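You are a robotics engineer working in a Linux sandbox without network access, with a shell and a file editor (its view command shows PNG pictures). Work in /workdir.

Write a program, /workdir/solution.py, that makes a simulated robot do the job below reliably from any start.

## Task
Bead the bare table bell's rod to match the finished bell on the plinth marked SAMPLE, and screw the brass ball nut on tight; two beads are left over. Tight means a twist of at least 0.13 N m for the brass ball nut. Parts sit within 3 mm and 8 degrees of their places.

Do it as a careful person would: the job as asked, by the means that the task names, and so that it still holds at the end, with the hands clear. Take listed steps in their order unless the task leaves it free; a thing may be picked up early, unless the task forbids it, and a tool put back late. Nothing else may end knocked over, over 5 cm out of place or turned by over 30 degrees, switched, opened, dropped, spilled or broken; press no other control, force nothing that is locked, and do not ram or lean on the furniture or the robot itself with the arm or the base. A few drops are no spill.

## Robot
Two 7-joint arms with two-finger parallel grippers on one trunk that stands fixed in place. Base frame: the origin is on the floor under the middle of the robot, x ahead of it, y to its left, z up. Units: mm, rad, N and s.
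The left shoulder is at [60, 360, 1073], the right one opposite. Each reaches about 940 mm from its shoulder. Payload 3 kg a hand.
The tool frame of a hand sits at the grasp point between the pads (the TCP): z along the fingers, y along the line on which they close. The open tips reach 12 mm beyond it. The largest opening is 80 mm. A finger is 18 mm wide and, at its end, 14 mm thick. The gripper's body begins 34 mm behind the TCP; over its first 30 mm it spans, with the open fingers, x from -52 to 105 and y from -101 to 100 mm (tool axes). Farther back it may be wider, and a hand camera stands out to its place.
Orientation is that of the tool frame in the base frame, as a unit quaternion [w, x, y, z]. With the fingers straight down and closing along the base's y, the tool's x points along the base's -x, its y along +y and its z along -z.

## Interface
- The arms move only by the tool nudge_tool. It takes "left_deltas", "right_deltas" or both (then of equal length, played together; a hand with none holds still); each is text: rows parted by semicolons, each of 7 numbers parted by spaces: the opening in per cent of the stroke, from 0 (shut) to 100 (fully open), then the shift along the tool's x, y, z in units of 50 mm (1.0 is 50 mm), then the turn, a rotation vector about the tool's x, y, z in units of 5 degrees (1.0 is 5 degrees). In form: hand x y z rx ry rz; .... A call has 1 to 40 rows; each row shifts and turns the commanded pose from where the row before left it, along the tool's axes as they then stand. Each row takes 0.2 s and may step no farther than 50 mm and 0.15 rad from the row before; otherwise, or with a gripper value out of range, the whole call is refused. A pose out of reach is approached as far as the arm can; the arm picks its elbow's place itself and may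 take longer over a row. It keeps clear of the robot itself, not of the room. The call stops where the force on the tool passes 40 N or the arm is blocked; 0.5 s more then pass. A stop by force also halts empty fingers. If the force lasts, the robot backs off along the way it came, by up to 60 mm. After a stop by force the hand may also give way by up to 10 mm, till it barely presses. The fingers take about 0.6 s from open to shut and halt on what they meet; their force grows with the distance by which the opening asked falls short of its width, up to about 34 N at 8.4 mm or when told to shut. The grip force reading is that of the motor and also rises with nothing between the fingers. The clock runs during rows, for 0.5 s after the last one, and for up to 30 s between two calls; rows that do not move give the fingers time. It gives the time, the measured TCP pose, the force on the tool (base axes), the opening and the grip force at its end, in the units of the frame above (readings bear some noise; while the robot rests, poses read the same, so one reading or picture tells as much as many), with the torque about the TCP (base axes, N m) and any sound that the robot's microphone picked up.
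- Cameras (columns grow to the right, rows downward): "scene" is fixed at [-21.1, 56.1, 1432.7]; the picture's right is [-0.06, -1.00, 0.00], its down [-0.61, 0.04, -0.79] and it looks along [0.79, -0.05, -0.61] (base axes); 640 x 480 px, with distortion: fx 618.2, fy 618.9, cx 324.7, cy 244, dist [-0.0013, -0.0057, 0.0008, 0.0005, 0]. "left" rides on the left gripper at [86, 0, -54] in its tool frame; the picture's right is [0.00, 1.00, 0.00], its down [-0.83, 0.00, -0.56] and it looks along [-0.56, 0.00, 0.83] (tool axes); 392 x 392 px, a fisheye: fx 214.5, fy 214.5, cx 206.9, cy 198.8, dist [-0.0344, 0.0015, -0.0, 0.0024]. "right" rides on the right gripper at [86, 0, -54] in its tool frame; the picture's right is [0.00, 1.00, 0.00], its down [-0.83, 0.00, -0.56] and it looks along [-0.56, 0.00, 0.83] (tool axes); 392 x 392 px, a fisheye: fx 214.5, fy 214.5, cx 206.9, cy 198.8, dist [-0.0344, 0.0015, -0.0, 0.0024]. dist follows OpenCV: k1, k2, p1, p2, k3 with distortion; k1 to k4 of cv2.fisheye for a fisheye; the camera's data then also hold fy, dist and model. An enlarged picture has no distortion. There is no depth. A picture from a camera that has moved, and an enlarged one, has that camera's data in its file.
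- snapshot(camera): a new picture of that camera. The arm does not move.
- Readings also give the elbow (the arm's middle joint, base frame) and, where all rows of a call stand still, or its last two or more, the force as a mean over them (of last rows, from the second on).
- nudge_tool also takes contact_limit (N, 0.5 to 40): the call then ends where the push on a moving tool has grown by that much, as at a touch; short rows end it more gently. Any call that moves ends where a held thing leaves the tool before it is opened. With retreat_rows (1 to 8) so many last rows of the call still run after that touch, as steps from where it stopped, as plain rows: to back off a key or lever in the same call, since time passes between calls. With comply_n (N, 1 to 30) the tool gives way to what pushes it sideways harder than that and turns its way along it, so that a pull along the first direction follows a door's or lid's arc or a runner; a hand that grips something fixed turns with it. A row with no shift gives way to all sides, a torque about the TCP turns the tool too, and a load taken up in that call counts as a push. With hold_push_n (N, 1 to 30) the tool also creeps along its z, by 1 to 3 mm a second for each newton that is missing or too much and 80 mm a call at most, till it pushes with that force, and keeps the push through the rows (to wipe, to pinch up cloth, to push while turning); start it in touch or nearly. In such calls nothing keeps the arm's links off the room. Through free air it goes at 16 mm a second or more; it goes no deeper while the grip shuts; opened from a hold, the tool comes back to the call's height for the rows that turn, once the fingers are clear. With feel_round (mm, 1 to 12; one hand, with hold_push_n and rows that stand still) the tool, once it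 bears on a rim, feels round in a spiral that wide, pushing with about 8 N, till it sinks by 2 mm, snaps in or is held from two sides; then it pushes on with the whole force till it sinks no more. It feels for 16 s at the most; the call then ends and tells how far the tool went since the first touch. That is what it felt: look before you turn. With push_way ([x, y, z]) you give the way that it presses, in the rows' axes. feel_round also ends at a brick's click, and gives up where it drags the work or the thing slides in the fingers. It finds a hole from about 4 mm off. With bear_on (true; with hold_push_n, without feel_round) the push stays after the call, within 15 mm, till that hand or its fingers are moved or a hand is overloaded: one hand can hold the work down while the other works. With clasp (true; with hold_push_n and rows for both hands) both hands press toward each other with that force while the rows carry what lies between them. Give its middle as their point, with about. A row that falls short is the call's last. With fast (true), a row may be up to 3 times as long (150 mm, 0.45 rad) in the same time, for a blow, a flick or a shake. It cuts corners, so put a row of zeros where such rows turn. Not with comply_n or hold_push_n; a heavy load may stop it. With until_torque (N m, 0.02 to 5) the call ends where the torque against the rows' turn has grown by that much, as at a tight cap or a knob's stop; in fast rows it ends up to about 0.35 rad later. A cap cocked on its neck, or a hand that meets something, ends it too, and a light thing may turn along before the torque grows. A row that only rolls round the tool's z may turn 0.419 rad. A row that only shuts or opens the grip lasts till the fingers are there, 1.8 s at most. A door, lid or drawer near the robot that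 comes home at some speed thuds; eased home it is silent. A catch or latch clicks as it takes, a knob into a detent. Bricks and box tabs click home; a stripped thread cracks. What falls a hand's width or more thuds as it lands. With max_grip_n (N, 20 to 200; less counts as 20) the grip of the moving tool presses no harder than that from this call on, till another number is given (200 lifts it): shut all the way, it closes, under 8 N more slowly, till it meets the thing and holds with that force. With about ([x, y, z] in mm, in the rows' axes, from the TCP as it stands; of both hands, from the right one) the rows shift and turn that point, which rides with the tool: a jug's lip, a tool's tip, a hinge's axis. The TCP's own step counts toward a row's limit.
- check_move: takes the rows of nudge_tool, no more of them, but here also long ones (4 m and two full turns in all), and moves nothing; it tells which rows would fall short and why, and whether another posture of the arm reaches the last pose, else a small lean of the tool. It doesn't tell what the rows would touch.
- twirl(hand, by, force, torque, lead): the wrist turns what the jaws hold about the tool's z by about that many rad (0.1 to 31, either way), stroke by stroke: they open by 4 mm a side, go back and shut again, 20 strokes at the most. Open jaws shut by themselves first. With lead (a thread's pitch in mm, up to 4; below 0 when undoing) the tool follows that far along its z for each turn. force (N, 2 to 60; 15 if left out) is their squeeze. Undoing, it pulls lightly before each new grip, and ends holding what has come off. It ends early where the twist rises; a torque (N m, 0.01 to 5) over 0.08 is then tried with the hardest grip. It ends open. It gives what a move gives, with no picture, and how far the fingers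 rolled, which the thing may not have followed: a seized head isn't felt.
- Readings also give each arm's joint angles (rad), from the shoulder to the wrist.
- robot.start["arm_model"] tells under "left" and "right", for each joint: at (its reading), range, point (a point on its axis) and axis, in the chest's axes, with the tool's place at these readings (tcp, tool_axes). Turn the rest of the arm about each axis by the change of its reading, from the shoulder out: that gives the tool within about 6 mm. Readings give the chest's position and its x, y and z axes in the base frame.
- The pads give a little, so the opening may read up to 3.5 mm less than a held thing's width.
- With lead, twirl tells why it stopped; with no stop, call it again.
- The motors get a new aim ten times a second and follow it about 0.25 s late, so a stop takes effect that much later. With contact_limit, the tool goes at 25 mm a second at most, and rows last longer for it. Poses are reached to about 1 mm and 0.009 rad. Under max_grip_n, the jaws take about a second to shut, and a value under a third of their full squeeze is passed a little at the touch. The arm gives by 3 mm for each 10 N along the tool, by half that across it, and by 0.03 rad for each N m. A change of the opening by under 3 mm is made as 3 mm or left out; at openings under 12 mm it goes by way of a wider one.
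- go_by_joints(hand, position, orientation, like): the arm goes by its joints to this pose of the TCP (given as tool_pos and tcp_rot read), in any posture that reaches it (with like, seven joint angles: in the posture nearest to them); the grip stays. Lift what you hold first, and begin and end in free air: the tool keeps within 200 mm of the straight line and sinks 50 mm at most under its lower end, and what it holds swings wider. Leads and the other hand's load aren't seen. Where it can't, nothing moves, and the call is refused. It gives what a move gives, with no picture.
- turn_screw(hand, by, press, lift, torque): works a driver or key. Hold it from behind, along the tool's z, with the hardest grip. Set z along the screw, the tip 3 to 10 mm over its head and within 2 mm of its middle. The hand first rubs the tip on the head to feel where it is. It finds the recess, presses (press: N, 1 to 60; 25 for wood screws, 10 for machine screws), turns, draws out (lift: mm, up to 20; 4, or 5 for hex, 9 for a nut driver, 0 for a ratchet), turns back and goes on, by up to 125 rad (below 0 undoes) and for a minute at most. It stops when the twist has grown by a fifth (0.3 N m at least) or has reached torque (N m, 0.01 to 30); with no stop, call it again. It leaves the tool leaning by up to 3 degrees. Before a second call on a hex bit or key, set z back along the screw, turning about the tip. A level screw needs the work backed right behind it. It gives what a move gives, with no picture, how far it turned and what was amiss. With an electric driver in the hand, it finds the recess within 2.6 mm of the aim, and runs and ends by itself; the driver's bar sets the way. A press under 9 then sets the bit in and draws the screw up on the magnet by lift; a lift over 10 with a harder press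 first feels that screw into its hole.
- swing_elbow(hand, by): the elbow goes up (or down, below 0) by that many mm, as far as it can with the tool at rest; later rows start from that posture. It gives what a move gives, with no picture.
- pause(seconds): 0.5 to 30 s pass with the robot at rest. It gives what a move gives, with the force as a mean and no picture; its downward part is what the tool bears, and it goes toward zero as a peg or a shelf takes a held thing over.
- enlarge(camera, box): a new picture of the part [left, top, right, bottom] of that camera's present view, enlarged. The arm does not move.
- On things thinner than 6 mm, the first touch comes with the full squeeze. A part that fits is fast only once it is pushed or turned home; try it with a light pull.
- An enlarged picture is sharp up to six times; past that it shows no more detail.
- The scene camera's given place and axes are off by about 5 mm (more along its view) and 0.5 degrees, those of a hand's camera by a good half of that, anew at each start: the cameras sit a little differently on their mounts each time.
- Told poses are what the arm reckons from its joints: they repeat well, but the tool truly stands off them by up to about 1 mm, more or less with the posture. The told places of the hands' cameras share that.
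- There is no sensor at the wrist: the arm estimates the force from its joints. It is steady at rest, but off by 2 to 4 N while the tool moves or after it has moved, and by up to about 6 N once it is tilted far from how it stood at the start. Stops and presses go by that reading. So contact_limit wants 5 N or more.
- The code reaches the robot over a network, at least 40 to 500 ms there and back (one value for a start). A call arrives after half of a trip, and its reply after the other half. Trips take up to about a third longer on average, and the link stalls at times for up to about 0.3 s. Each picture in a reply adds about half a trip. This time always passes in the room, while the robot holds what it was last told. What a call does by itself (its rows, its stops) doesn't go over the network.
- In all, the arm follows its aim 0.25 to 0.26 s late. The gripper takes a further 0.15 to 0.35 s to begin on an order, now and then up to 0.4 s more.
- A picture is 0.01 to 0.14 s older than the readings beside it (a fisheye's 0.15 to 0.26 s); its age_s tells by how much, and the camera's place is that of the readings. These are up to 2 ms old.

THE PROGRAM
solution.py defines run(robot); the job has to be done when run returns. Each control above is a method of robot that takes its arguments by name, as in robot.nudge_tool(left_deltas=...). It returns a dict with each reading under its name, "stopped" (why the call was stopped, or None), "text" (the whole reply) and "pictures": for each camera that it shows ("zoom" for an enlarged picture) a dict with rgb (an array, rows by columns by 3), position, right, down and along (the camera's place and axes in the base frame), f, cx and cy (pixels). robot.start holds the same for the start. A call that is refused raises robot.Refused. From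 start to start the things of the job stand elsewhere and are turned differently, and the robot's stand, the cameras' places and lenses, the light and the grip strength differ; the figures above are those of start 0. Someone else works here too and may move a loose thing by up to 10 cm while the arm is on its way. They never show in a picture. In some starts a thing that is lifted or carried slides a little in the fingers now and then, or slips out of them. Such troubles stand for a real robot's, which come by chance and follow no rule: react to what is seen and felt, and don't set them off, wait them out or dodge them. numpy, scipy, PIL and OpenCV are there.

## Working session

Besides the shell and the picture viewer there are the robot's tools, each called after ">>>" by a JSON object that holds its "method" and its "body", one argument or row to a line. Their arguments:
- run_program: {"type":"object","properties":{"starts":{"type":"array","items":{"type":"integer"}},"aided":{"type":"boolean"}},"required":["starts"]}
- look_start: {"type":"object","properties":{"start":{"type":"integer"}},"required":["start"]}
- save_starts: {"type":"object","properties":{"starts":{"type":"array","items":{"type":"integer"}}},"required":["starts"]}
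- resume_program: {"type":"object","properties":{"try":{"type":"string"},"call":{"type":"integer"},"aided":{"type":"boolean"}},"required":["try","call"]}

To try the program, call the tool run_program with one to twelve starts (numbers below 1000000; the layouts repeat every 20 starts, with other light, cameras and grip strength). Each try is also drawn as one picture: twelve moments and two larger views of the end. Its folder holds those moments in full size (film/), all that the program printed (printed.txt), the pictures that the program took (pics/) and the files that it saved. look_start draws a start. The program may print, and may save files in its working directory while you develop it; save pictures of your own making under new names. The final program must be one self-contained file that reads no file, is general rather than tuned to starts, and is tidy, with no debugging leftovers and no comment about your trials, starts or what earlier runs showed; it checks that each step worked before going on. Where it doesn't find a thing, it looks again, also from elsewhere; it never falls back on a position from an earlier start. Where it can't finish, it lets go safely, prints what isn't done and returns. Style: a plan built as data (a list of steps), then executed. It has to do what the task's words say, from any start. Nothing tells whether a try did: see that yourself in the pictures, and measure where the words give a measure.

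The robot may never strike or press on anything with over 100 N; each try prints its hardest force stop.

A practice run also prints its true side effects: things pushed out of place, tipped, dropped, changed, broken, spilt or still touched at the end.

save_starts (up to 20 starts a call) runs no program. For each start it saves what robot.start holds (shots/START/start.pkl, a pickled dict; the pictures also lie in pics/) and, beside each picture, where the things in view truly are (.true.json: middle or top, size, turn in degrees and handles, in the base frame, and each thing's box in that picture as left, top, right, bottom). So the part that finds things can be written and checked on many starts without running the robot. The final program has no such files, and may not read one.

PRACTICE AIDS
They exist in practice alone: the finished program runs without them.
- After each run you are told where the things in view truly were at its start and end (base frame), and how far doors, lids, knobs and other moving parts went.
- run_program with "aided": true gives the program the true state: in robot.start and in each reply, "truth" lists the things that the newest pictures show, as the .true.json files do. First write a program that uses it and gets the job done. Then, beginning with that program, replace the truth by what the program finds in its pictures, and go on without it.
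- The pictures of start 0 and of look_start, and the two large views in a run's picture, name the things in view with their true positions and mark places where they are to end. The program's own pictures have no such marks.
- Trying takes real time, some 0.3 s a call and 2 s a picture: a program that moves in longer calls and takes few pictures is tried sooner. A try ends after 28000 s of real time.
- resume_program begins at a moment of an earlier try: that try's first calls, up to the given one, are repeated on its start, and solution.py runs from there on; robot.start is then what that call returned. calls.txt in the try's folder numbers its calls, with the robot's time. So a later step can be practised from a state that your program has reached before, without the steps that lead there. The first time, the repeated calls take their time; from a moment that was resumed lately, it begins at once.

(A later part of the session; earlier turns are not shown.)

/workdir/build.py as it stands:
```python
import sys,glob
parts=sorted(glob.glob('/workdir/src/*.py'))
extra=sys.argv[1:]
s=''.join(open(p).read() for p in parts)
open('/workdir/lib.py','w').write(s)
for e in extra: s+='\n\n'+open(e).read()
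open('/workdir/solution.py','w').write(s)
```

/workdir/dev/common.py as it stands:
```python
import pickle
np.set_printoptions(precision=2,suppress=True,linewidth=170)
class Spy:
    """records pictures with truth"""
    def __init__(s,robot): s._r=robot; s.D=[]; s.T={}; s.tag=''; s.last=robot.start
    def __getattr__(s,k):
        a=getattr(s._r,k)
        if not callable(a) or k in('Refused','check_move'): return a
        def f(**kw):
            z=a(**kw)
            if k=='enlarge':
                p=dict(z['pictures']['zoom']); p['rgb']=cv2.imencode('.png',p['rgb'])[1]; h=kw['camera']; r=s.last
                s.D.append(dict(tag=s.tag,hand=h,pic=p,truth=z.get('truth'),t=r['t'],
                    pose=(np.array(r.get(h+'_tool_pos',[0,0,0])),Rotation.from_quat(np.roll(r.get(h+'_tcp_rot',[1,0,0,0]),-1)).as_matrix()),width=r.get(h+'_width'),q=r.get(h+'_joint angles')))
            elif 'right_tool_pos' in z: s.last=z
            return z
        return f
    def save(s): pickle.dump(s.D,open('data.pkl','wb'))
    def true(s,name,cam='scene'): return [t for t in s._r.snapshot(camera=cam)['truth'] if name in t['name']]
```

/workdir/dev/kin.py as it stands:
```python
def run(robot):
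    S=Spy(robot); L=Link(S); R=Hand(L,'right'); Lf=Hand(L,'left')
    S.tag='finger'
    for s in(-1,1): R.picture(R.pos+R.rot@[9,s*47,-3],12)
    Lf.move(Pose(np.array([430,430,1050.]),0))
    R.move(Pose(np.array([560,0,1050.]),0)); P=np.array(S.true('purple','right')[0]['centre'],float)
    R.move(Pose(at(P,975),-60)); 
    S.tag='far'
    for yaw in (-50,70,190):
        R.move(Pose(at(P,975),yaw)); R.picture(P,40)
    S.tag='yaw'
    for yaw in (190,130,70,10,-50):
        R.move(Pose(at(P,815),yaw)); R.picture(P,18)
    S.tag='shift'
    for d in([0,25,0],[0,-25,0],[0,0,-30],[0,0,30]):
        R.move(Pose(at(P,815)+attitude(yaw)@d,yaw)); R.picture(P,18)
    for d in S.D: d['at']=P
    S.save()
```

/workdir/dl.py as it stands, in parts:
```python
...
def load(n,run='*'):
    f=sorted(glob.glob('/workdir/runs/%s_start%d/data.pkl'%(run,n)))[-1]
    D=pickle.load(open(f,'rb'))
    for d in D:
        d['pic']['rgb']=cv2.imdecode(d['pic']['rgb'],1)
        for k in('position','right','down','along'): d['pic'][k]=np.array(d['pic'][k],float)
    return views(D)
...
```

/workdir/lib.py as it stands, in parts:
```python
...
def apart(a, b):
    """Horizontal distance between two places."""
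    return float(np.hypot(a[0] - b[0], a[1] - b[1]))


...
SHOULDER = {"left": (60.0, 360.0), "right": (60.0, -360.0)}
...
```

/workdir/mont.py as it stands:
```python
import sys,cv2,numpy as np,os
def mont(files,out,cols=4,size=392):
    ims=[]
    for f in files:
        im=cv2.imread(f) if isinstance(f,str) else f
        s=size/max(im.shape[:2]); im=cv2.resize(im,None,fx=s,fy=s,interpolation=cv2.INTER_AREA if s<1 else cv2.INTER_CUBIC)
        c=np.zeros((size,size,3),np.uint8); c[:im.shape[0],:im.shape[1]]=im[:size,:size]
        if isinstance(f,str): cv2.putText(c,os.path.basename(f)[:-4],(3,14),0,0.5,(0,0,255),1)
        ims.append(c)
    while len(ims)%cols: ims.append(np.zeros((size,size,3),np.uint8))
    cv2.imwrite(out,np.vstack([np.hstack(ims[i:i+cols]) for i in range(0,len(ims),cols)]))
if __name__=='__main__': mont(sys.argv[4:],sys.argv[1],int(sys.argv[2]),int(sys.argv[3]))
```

View /workdir/start0/pics/000_scene.png

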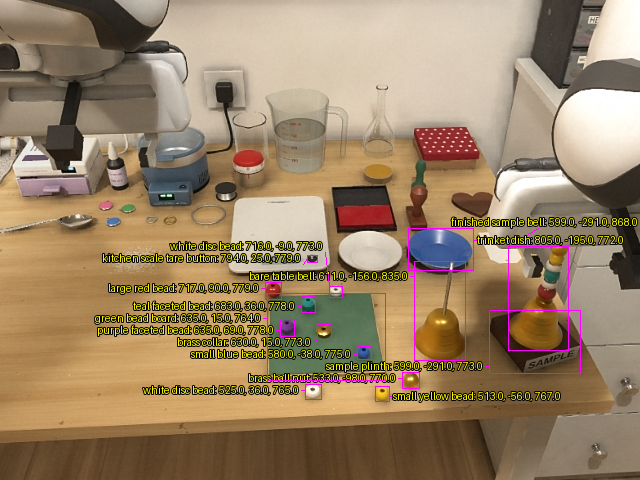

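```bash
cd /workdir && python3 build.py >/dev/null && cp solution.py /tmp/x.py && python3 build.py dev/common.py dev/kin.py && python3 - <<'E'
from dl import *
from mont import mont
ims=[]
for n in (40,44,48):
    D=load(n,'018')
    print([(d['tag'],d['v'].rgb.shape[0],round(d['v'].f)) for d in D if d['tag'] in('survey','bell','tip','sample')][5:])
    ims+=[d['v'].rgb[...,::-1] for d in D if d['tag'] in('bell','tip','sample')]
mont(ims,'v/a.png',6,260)
mont(['shots/%d/pics/000_scene.png'%i if 0 else sorted(glob.glob('shots/%d/pics/*scene.png'%i))[0] for i in range(20)],'v/b.png',5,320)
im=cv2.imread('v/b.png'); cv2.imwrite('v/b.png',np.vstack([im[i*320:i*320+240] for i in range(4)]))
E
```

```text
[('survey', 392, 429), ('survey', 392, 179), ('survey', 392, 436), ('survey', 392, 181), ('survey', 392, 429), ('survey', 392, 179), ('survey', 392, 436), ('bell', 392, 484), ('tip', 392, 1223), ('tip', 392, 1223), ('tip', 392, 1221), ('sample', 392, 528), ('sample', 392, 526)]
[('survey', 392, 429), ('survey', 392, 179), ('survey', 392, 436), ('survey', 392, 181), ('survey', 392, 429), ('survey', 392, 179), ('survey', 392, 436), ('bell', 392, 491), ('tip', 392, 1221), ('tip', 392, 1221), ('tip', 392, 1223), ('sample', 392, 530), ('sample', 392, 526)]
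[('survey', 392, 429), ('survey', 392, 179), ('survey', 392, 436), ('survey', 392, 181), ('survey', 392, 429), ('survey', 392, 179), ('survey', 392, 436), ('bell', 392, 490), ('tip', 392, 1223), ('tip', 392, 1223), ('tip', 392, 1223), ('sample', 392, 525), ('sample', 392, 524)]
```

View /workdir/v/a.png

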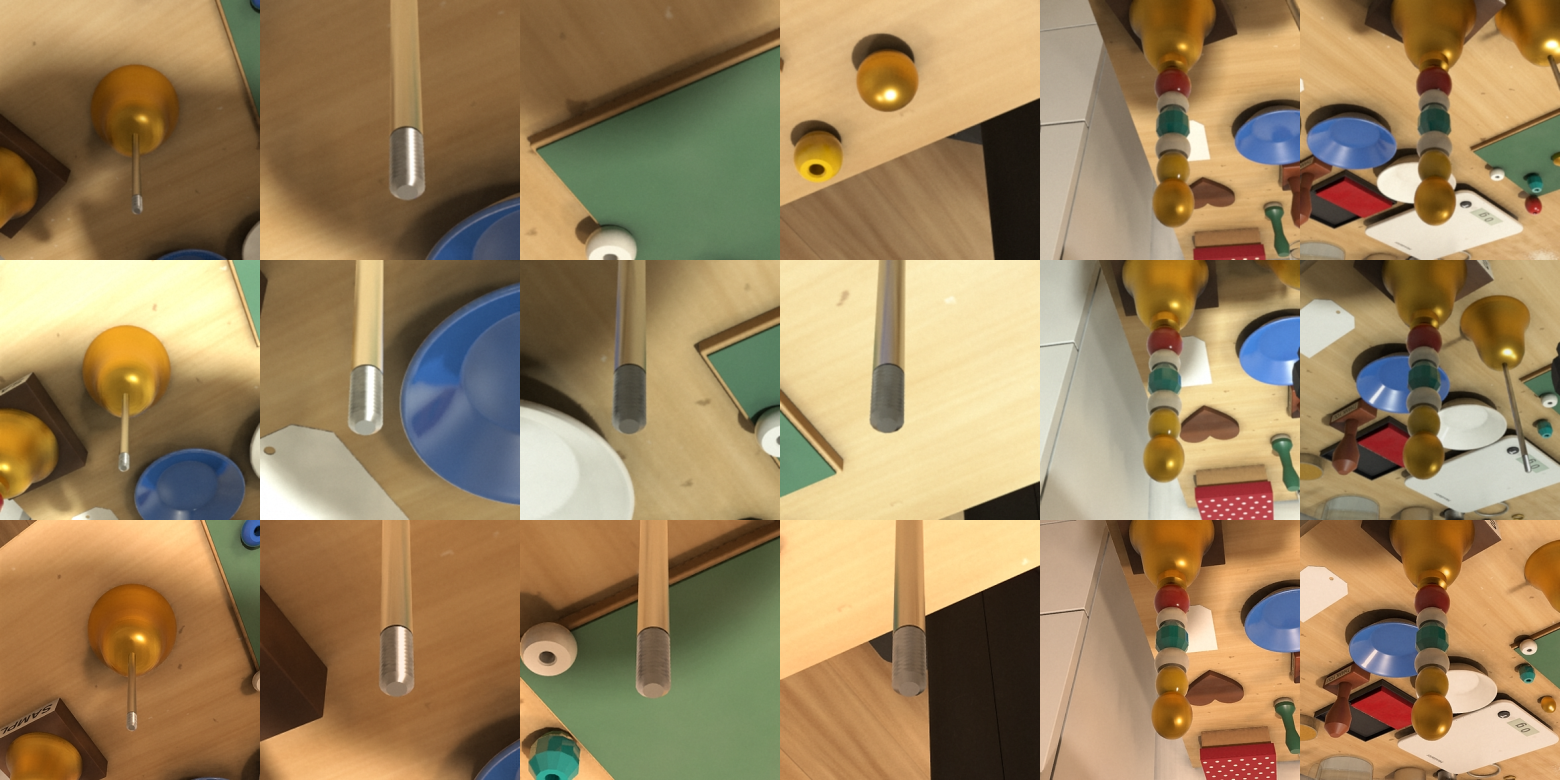

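View /workdir/v/b.png

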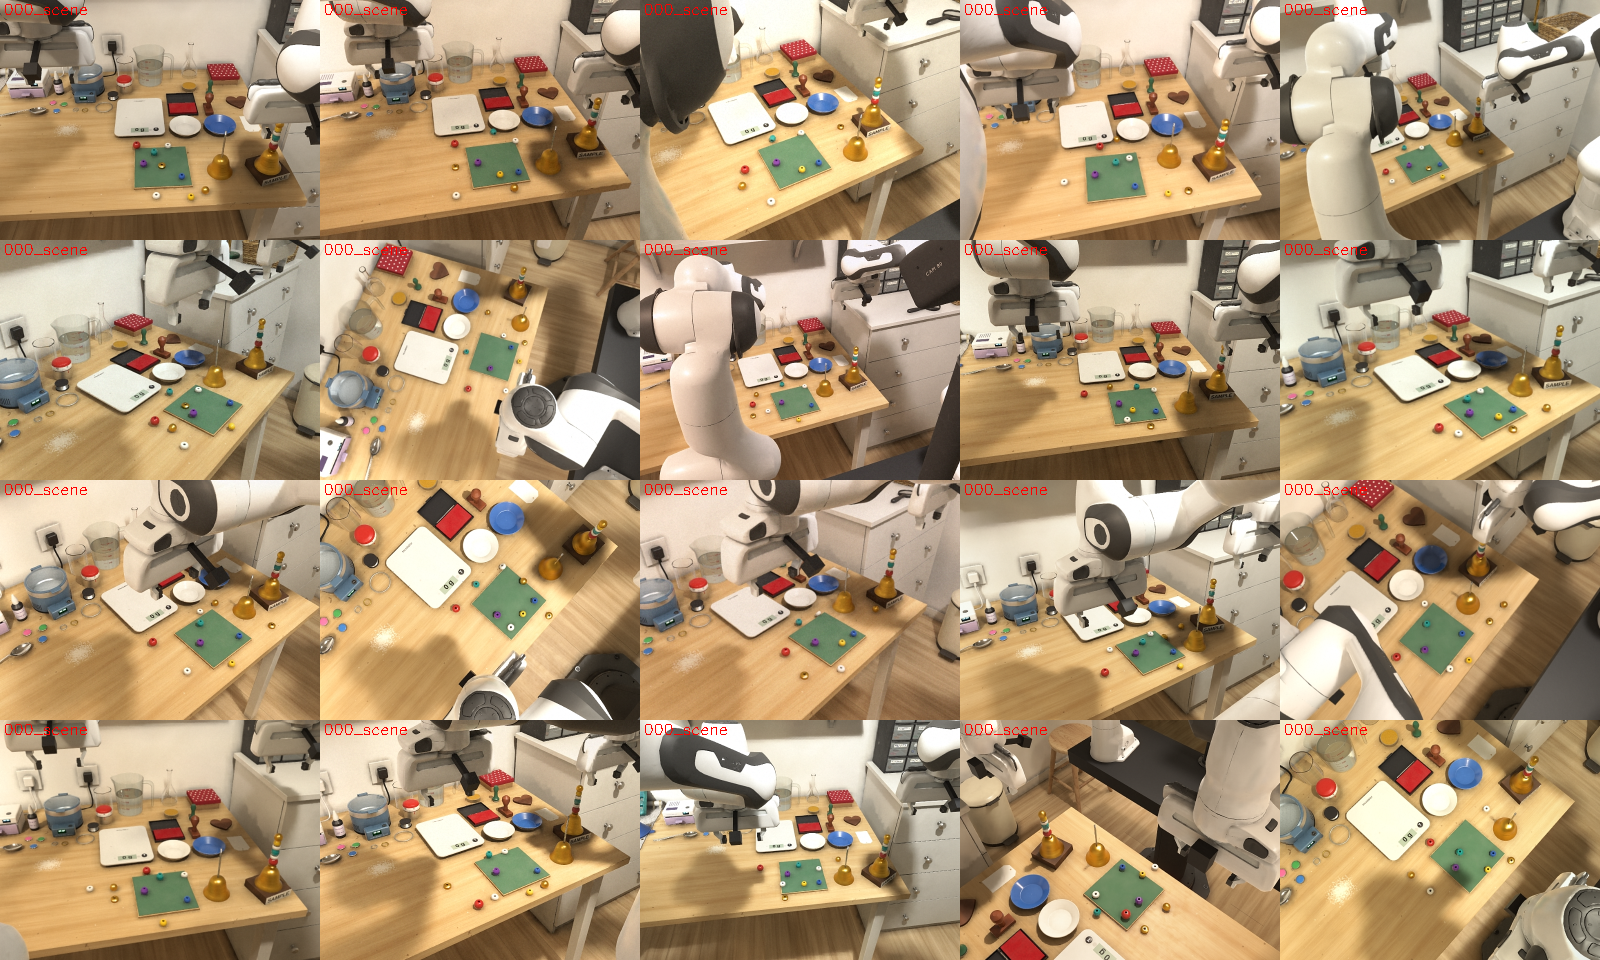

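```bash
cd /workdir && ls runs/016_start6 runs/016_start6/film | head -40; python3 - <<'E'
import json,glob,numpy as np
from lib import *
for i in range(20):
    T={}
    for f in glob.glob('shots/%d/pics/*.true.json'%i):
        j=json.load(open(f)); j=j if isinstance(j,list) else j.get('things',j)
        for t in j: T[(t['name'],tuple(t['centre']))]=t
    g=lambda n:[t for t in T.values() if t['name']==n]
    b=g('green bead board')[0]; B=g('bare table bell')[0]['centre']; S=g('finished sample bell')[0]['centre']
    far=[(t['name'][:12],round(apart(t['centre'],SHOULDER['right']))) for t in T.values() if ('bead' in t['name'] or 'brass' in t['name']) and 'board' not in t['name'] and apart(t['centre'],SHOULDER['right'])>770 and t['centre'][2]<800]
    print(i,'board',b['centre'][:2],'R',round(apart(b['centre'],SHOULDER['right'])),'L',round(apart(b['centre'],SHOULDER['left'])),'bell',B[:2],'R',round(apart(B,SHOULDER['right'])),'L',round(apart(B,SHOULDER['left'])),'b-B',round(apart(B,b['centre'])),far)
E
python3 - <<'E'
from dl import *
from mont import mont
D=load(44,'018')
ims=[d['v'].rgb[...,::-1] for d in D if d['tag']=='finger'][:2]
ims.append(cv2.imread(sorted(glob.glob('shots/4/pics/*left.png'))[0]))
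ims.append(cv2.imread(sorted(glob.glob('shots/12/pics/*scene.png'))[0])[0:300,180:480])
mont(ims,'v/a.png',4,392)
E
```

```text
runs/016_start6:
calls.txt
film
film.png
pics
printed.txt
solution.py

runs/016_start6/film:
00_374s.png
01_374s.png
02_395s.png
03_395s.png
04_416s.png
05_416s.png
06_438s.png
07_438s.png
08_463s.png
09_463s.png
10_476s.png
11_476s.png
0 board [635.0, 15.0] R 686 L 671 bell [611.0, -156.0] R 588 L 755 b-B 173 [('large red be', 796)]
1 board [575.0, -55.0] R 599 L 661 bell [545.0, -209.0] R 508 L 748 b-B 157 [('brass ring', 1025)]Traceback (most recent call last):
  File "<stdin>", line 9, in <module>
IndexError: list index out of range
```

View /workdir/v/a.png

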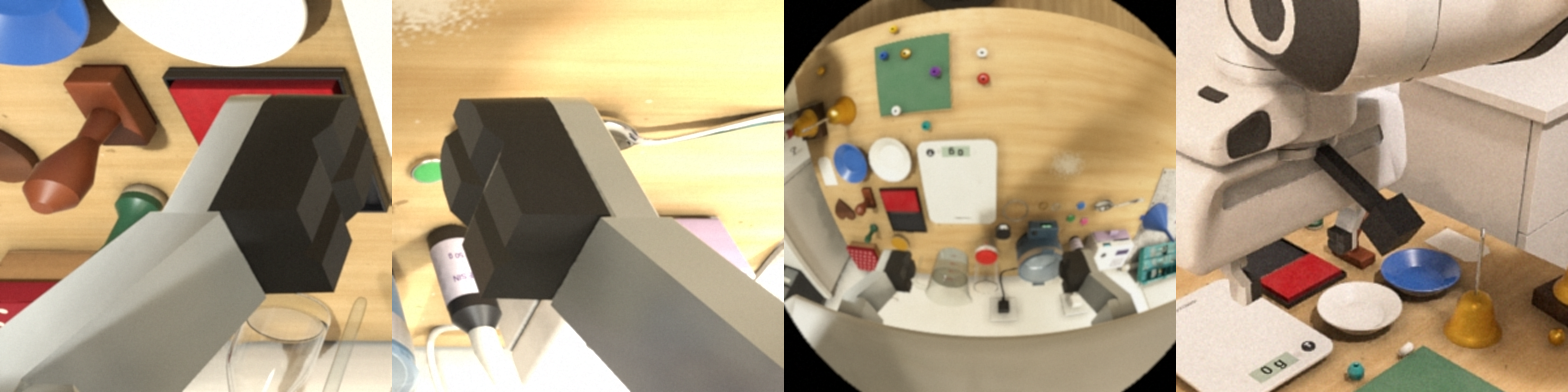

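```bash
cd /workdir && cat > truth.py <<'E'
import json,glob,numpy as np
def layout(i):
    T={}
    for f in glob.glob('/workdir/shots/%d/pics/*.true.json'%(i%20)):
        j=json.load(open(f)); j=j if isinstance(j,list) else j.get('things',j)
        for t in j: T[(t['name'],tuple(t['centre']))]=t
    return list(T.values())
E
python3 - <<'E'
from truth import *
from lib import *
for i in range(20):
    T=layout(i)
    g=lambda n:([t['centre'] for t in T if t['name']==n]+[[0,0,0]])[0]
    b=g('green bead board'); B=g('bare table bell'); S=g('finished sample bell')
    far=[(t['name'][:9],round(apart(t['centre'],SHOULDER['right']))) for t in T if ('bead' in t['name'] or 'brass' in t['name']) and 'board' not in t['name'] and 'ring' not in t['name'] and apart(t['centre'],SHOULDER['right'])>770 and t['centre'][2]<800]
    print(i,'board',b[:2],'R',round(apart(b,SHOULDER['right'])),'L',round(apart(b,SHOULDER['left'])),'bell',B[:2],'R',round(apart(B,SHOULDER['right'])),'L',round(apart(B,SHOULDER['left'])),'b-B',round(apart(B,b)),far)
E
grep -v '^$' runs/016_start6/solution.py | sed -n '75,200p'
```

```text
0 board [635.0, 15.0] R 686 L 671 bell [611.0, -156.0] R 588 L 755 b-B 173 [('large red', 796)]
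1 board [575.0, -55.0] R 599 L 661 bell [545.0, -209.0] R 508 L 748 b-B 157 []
2 board [0, 0] R 365 L 365 bell [424.0, -172.0] R 410 L 645 b-B 458 []
3 board [587.0, 122.0] R 714 L 578 bell [618.0, -58.0] R 634 L 697 b-B 183 [('large red', 822), ('white dis', 822), ('brass bal', 806)]
4 board [575.0, -5.0] R 625 L 631 bell [624.0, -191.0] R 589 L 788 b-B 192 []
5 board [625.0, -5.0] R 667 L 673 bell [675.0, -148.0] R 651 L 798 b-B 151 [('large red', 801), ('teal face', 772)]
6 board [575.0, -5.0] R 625 L 631 bell [513.0, -175.0] R 489 L 701 b-B 181 []
7 board [525.0, 45.0] R 617 L 562 bell [546.0, -99.0] R 552 L 668 b-B 146 [('brass bal', 778)]
8 board [625.0, -55.0] R 642 L 701 bell [593.0, -219.0] R 551 L 787 b-B 167 [('large red', 797), ('brass bal', 773)]
9 board [575.0, 95.0] R 687 L 579 bell [589.0, -61.0] R 608 L 676 b-B 157 [('large red', 798)]
10 board [575.0, 45.0] R 655 L 604 bell [587.0, -114.0] R 582 L 709 b-B 159 [('large red', 827)]
11 board [675.0, 95.0] R 765 L 670 bell [650.0, -73.0] R 656 L 732 b-B 170 [('large red', 923), ('teal face', 871), ('white dis', 802), ('purple fa', 798)]
12 board [675.0, -5.0] R 710 L 715 bell [736.0, -161.0] R 705 L 853 b-B 168 [('large red', 815), ('teal face', 807)]
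13 board [575.0, 145.0] R 721 L 558 bell [526.0, -7.0] R 585 L 593 b-B 160 [('large red', 842), ('white dis', 849)]
14 board [0, 0] R 365 L 365 bell [469.0, -103.0] R 483 L 618 b-B 480 []
15 board [0, 0] R 365 L 365 bell [449.0, -152.0] R 441 L 643 b-B 474 []
16 board [625.0, 95.0] R 725 L 624 bell [598.0, -79.0] R 607 L 694 b-B 176 [('brass col', 883), ('large red', 780), ('teal face', 807), ('white dis', 770)]
17 board [675.0, -5.0] R 710 L 715 bell [644.0, -157.0] R 618 L 780 b-B 155 [('large red', 840)]
18 board [0, 0] R 365 L 365 bell [486.0, 2.0] R 559 L 556 b-B 486 [('brass col', 805)]
19 board [525.0, -55.0] R 556 L 623 bell [494.0, -198.0] R 463 L 707 b-B 146 []
    print(tag,r['t'],r['right_tool_pos'],'q7',r['right_joint angles'][6],'F',r['right_force'],'M',r['right_wrist_torque'],'w',r['right_width'],[l[:150] for l in snd(r) if not l.startswith('truth')],s)
def run(robot):
    b=Bot(robot); b.r=robot.pause(seconds=0.5)
    def nud(s,**k): b.r=robot.nudge_tool(right_deltas=s,**k)
    def rel():
        T={x['name']:x for x in robot.snapshot(camera='right')['truth']}
        B,N=T['bare table bell'],T['brass ball nut']
        return int(B['yaw']),int((N['yaw']-B['yaw'])%360)
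    home=np.array([513.6,-173.3,916]); b.g['right']=36
    for s in range(3):
        nud('36 0 0 0 0 0 0'); b.g['right']=36
        b.go('right',home,ori(105+32,0)); fine(b,'right',home,ori(105+32,0))
        nud('0 0 0 0 0 0 0'); show(b,'shut')
        out=[]
        for i in range(8):
            nud('0 0 0 0 0 0 1.6'); out.append((b.r['right_wrist_torque'][2],rel()[1],[l[:80] for l in snd(b.r) if not l.startswith('truth')]))
        print(out,rel()); show(b,'end')
    nud('36 0 0 0 0 0 0'); show(b,'open'); print(rel())
    b.go('right',home,ori(105+32,0))
    b.r=robot.twirl(hand='right',by=1.0,force=60,torque=0.3); show(b,'twirl'); print(rel())
    b.r=robot.twirl(hand='right',by=0.5,force=60,torque=0.15); show(b,'twirl'); print(rel())
```

```bash
cd /workdir && for r in 011 012 013 014 015; do echo == $r; grep -n "'left'" runs/${r}_start6/solution.py | grep -v "def __init__" | cut -c1-220; done; grep -h "left" runs/01[1-4]_start6/printed.txt | cut -c1-260 | head -30; python3 - <<'E'
import pickle,numpy as np
s=pickle.load(open('shots/6/start.pkl','rb'))
print(s['arm_model']['left']); print([k for k in s])
E
```

```text
== 011
== 012
== 013
== 014
== 015
82:    p0,R0=pose(b.r,'left')
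91:        b.go('left',p,R,**k); print(b.r['left_tool_pos'],b.r['left_joint angles'],b.r['left_elbow'])
92:    grip(b,'left',0); print(b.r['left_tool_pos'],b.r['left_force'])
93:    robot.snapshot(camera='left')
{'at': [0.21014, -0.34383, 0.1227, 2.4199, 0.04765, 1.0643, 0.30316], 'range': [[-2.86234, 2.86234], [-1.72788, 1.72788], [-2.86234, 2.86234], [0.10472, 3.03687], [-2.86234, 2.86234], [-0.57596, 3.12414], [-3.64774, 2.07694]], 'point': [[60.0, 360.0, 0.0], [60.0, 360.0, 0.0], [-44.2, 382.2, 297.5], [29.1, 356.3, 325.1], [386.5, 240.5, 210.7], [386.5, 240.5, 210.7], [470.5, 214.3, 103.6]], 'axis': [[0.0, 0.0, -1.0], [0.2085, 0.978, 0.0], [0.3297, -0.0703, -0.9415], [0.3197, 0.9466, 0.0413], [-0.8344, 0.2606, 0.4856], [0.2979, 0.9546, -0.0004], [0.0007, 0.0001, 1.0]], 'slides': [False, False, False, False, False, False, False], 'tcp': [470.4, 214.3, 3.6], 'tool_axes': [[-1.0, -0.0007, 0.0007], [-0.0007, 1.0, -0.0001], [-0.0007, -0.0001, -1.0]]}
['stopped', 'text', 't', 'left_tool_pos', 'left_tcp_rot', 'left_force', 'left_wrist_torque', 'left_width', 'left_finger_force', 'left_joint angles', 'left_elbow', 'right_tool_pos', 'right_tcp_rot', 'right_force', 'right_wrist_torque', 'right_width', 'right_finger_force', 'right_joint angles', 'right_elbow', 'chest position', 'chest axes', 'pictures', 'arm_model']
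```

View /workdir/runs/016_start6/film/05_416s.png

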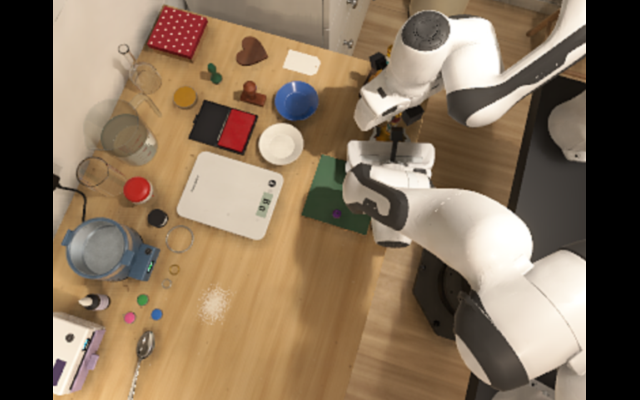

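```bash
cd /workdir && sed -n '77,96p' runs/015_start6/solution.py | cut -c1-220; head -30 runs/015_start6/printed.txt | cut -c1-330
```

```text
    b=Bot(robot); b.r=robot.pause(seconds=0.5)
    def nud(s,**k): b.r=robot.nudge_tool(right_deltas=s,**k)
    nud('38 0 0 0 0 0 0'); b.g['right']=38
    nud('38 0 0 -0.8 0 0 0;38 0 0 -0.8 0 0 0')
    B=np.array([513.6,-173.5,760])
    p0,R0=pose(b.r,'left')
    for head in [-130,-110,-90,-70,-50,-30,-10,10,30]:
        R=ori(head+180,78); d=np.array([np.cos(np.radians(head)),np.sin(np.radians(head)),0])
        p1=B-d*90+[0,0,200]; p2=B-d*90+[0,0,70]; p3=B-d*3+[0,0,47]
        rs=rows(p0,R0,p1,R,100,step=200,astep=0.5)+rows(p1,R,p2,R,100,step=200)+rows(p2,R,p3,R,100,step=200)
        print(head,len(rs),robot.check_move(left_deltas=txt(rs))['text'])
    head=-75
    R=ori(head+180,78); d=np.array([np.cos(np.radians(head)),np.sin(np.radians(head)),0])
    for p,k in [(B-d*120+[0,0,220],{}),(B-d*60+[0,0,75],dict(contact_limit=8)),(B-d*3+[0,0,47],dict(contact_limit=8))]:
        b.go('left',p,R,**k); print(b.r['left_tool_pos'],b.r['left_joint angles'],b.r['left_elbow'])
    grip(b,'left',0); print(b.r['left_tool_pos'],b.r['left_force'])
    robot.snapshot(camera='left')
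    c=robot.snapshot(camera='scene')['pictures']['scene']
    n=6
    nud(';'.join(['38 0 0 0 0 0 4.6']*n))
-130 6 every row is in reach
-110 6 every row is in reach
-90 6 every row is in reach
-70 7 every row is in reach
-50 7 left hand would fall short: row 5, 6, 7 (row 5: joint 5 at its end (1 is at the shoulder); short by 41.0 mm and 0.175 rad; another posture of the arm reaches the last pose)
-30 8 left hand would fall short: row 6, 7, 8 (row 6: the arm would meet the robot's body; short by 99.0 mm and 0.454 rad; another posture of the arm reaches the last pose)
-10 9 left hand would fall short: row 6, 7, 8, 9 (row 6: the arm would meet the robot's body; short by 55.0 mm and 0.262 rad; another posture of the arm reaches the last pose)
10 9 every row is in reach
30 8 left hand would fall short: row 3, 4, 5, 6, 7, 8 (row 3: the arm would meet the other arm; short by 18.0 mm and 0.07 rad; another posture of the arm reaches the last pose)
[483.0, -57.3, 979.8] [0.461, 0.171, 0.173, 2.372, 2.257, 0.904, 0.447] [173.1, 288.0, 1371.1]
go left [ 498.1 -115.5  835. ] err [ 0.7 -0.6 -0.1] [ 0.2  -0.3   0.21] None F [0.7, 0.0, 2.6] w 80.0 t 391.2 []
[498.8, -116.1, 834.9] [0.536, 0.63, 0.155, 2.108, 2.398, 0.986, 0.201] [270.0, 219.9, 1280.0]
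go left [ 512.8 -170.6  807. ] err [-0.9  0.2  0.6] [0.02 0.14 0.15] None F [-0.6, 1.6, 0.9] w 80.0 t 394.6 []
[511.9, -170.4, 807.6] [0.59, 0.785, 0.175, 1.901, 2.431, 0.916, 0.206] [286.1, 192.2, 1238.9]
grip 0 45.3 33.1 396.3 None
[512.1, -170.5, 807.5] [-0.8, -0.1, 1.1]
105 every row is in reach
75 every row is in reach
135 every row is in reach
15 every row is in reach
go right [ 513.6 -173.5  917. ] err [-0.1 -0.6 -0.2] [-0.09  0.07 -0.05] None F [1.0, 0.0, 0.2] w 30.4 t 404.5 []
shut 409.1 [513.5, -173.5, 916.5] q7 -1.405 F [-0.2, 1.4, -0.9] M [-0.14, -0.02, 0.0] w 20.5 [] [([513.0, -172.0, 835.0], -179.0, 0), ([513.0, -172.0, 913.0], -120.0, 0)]
```

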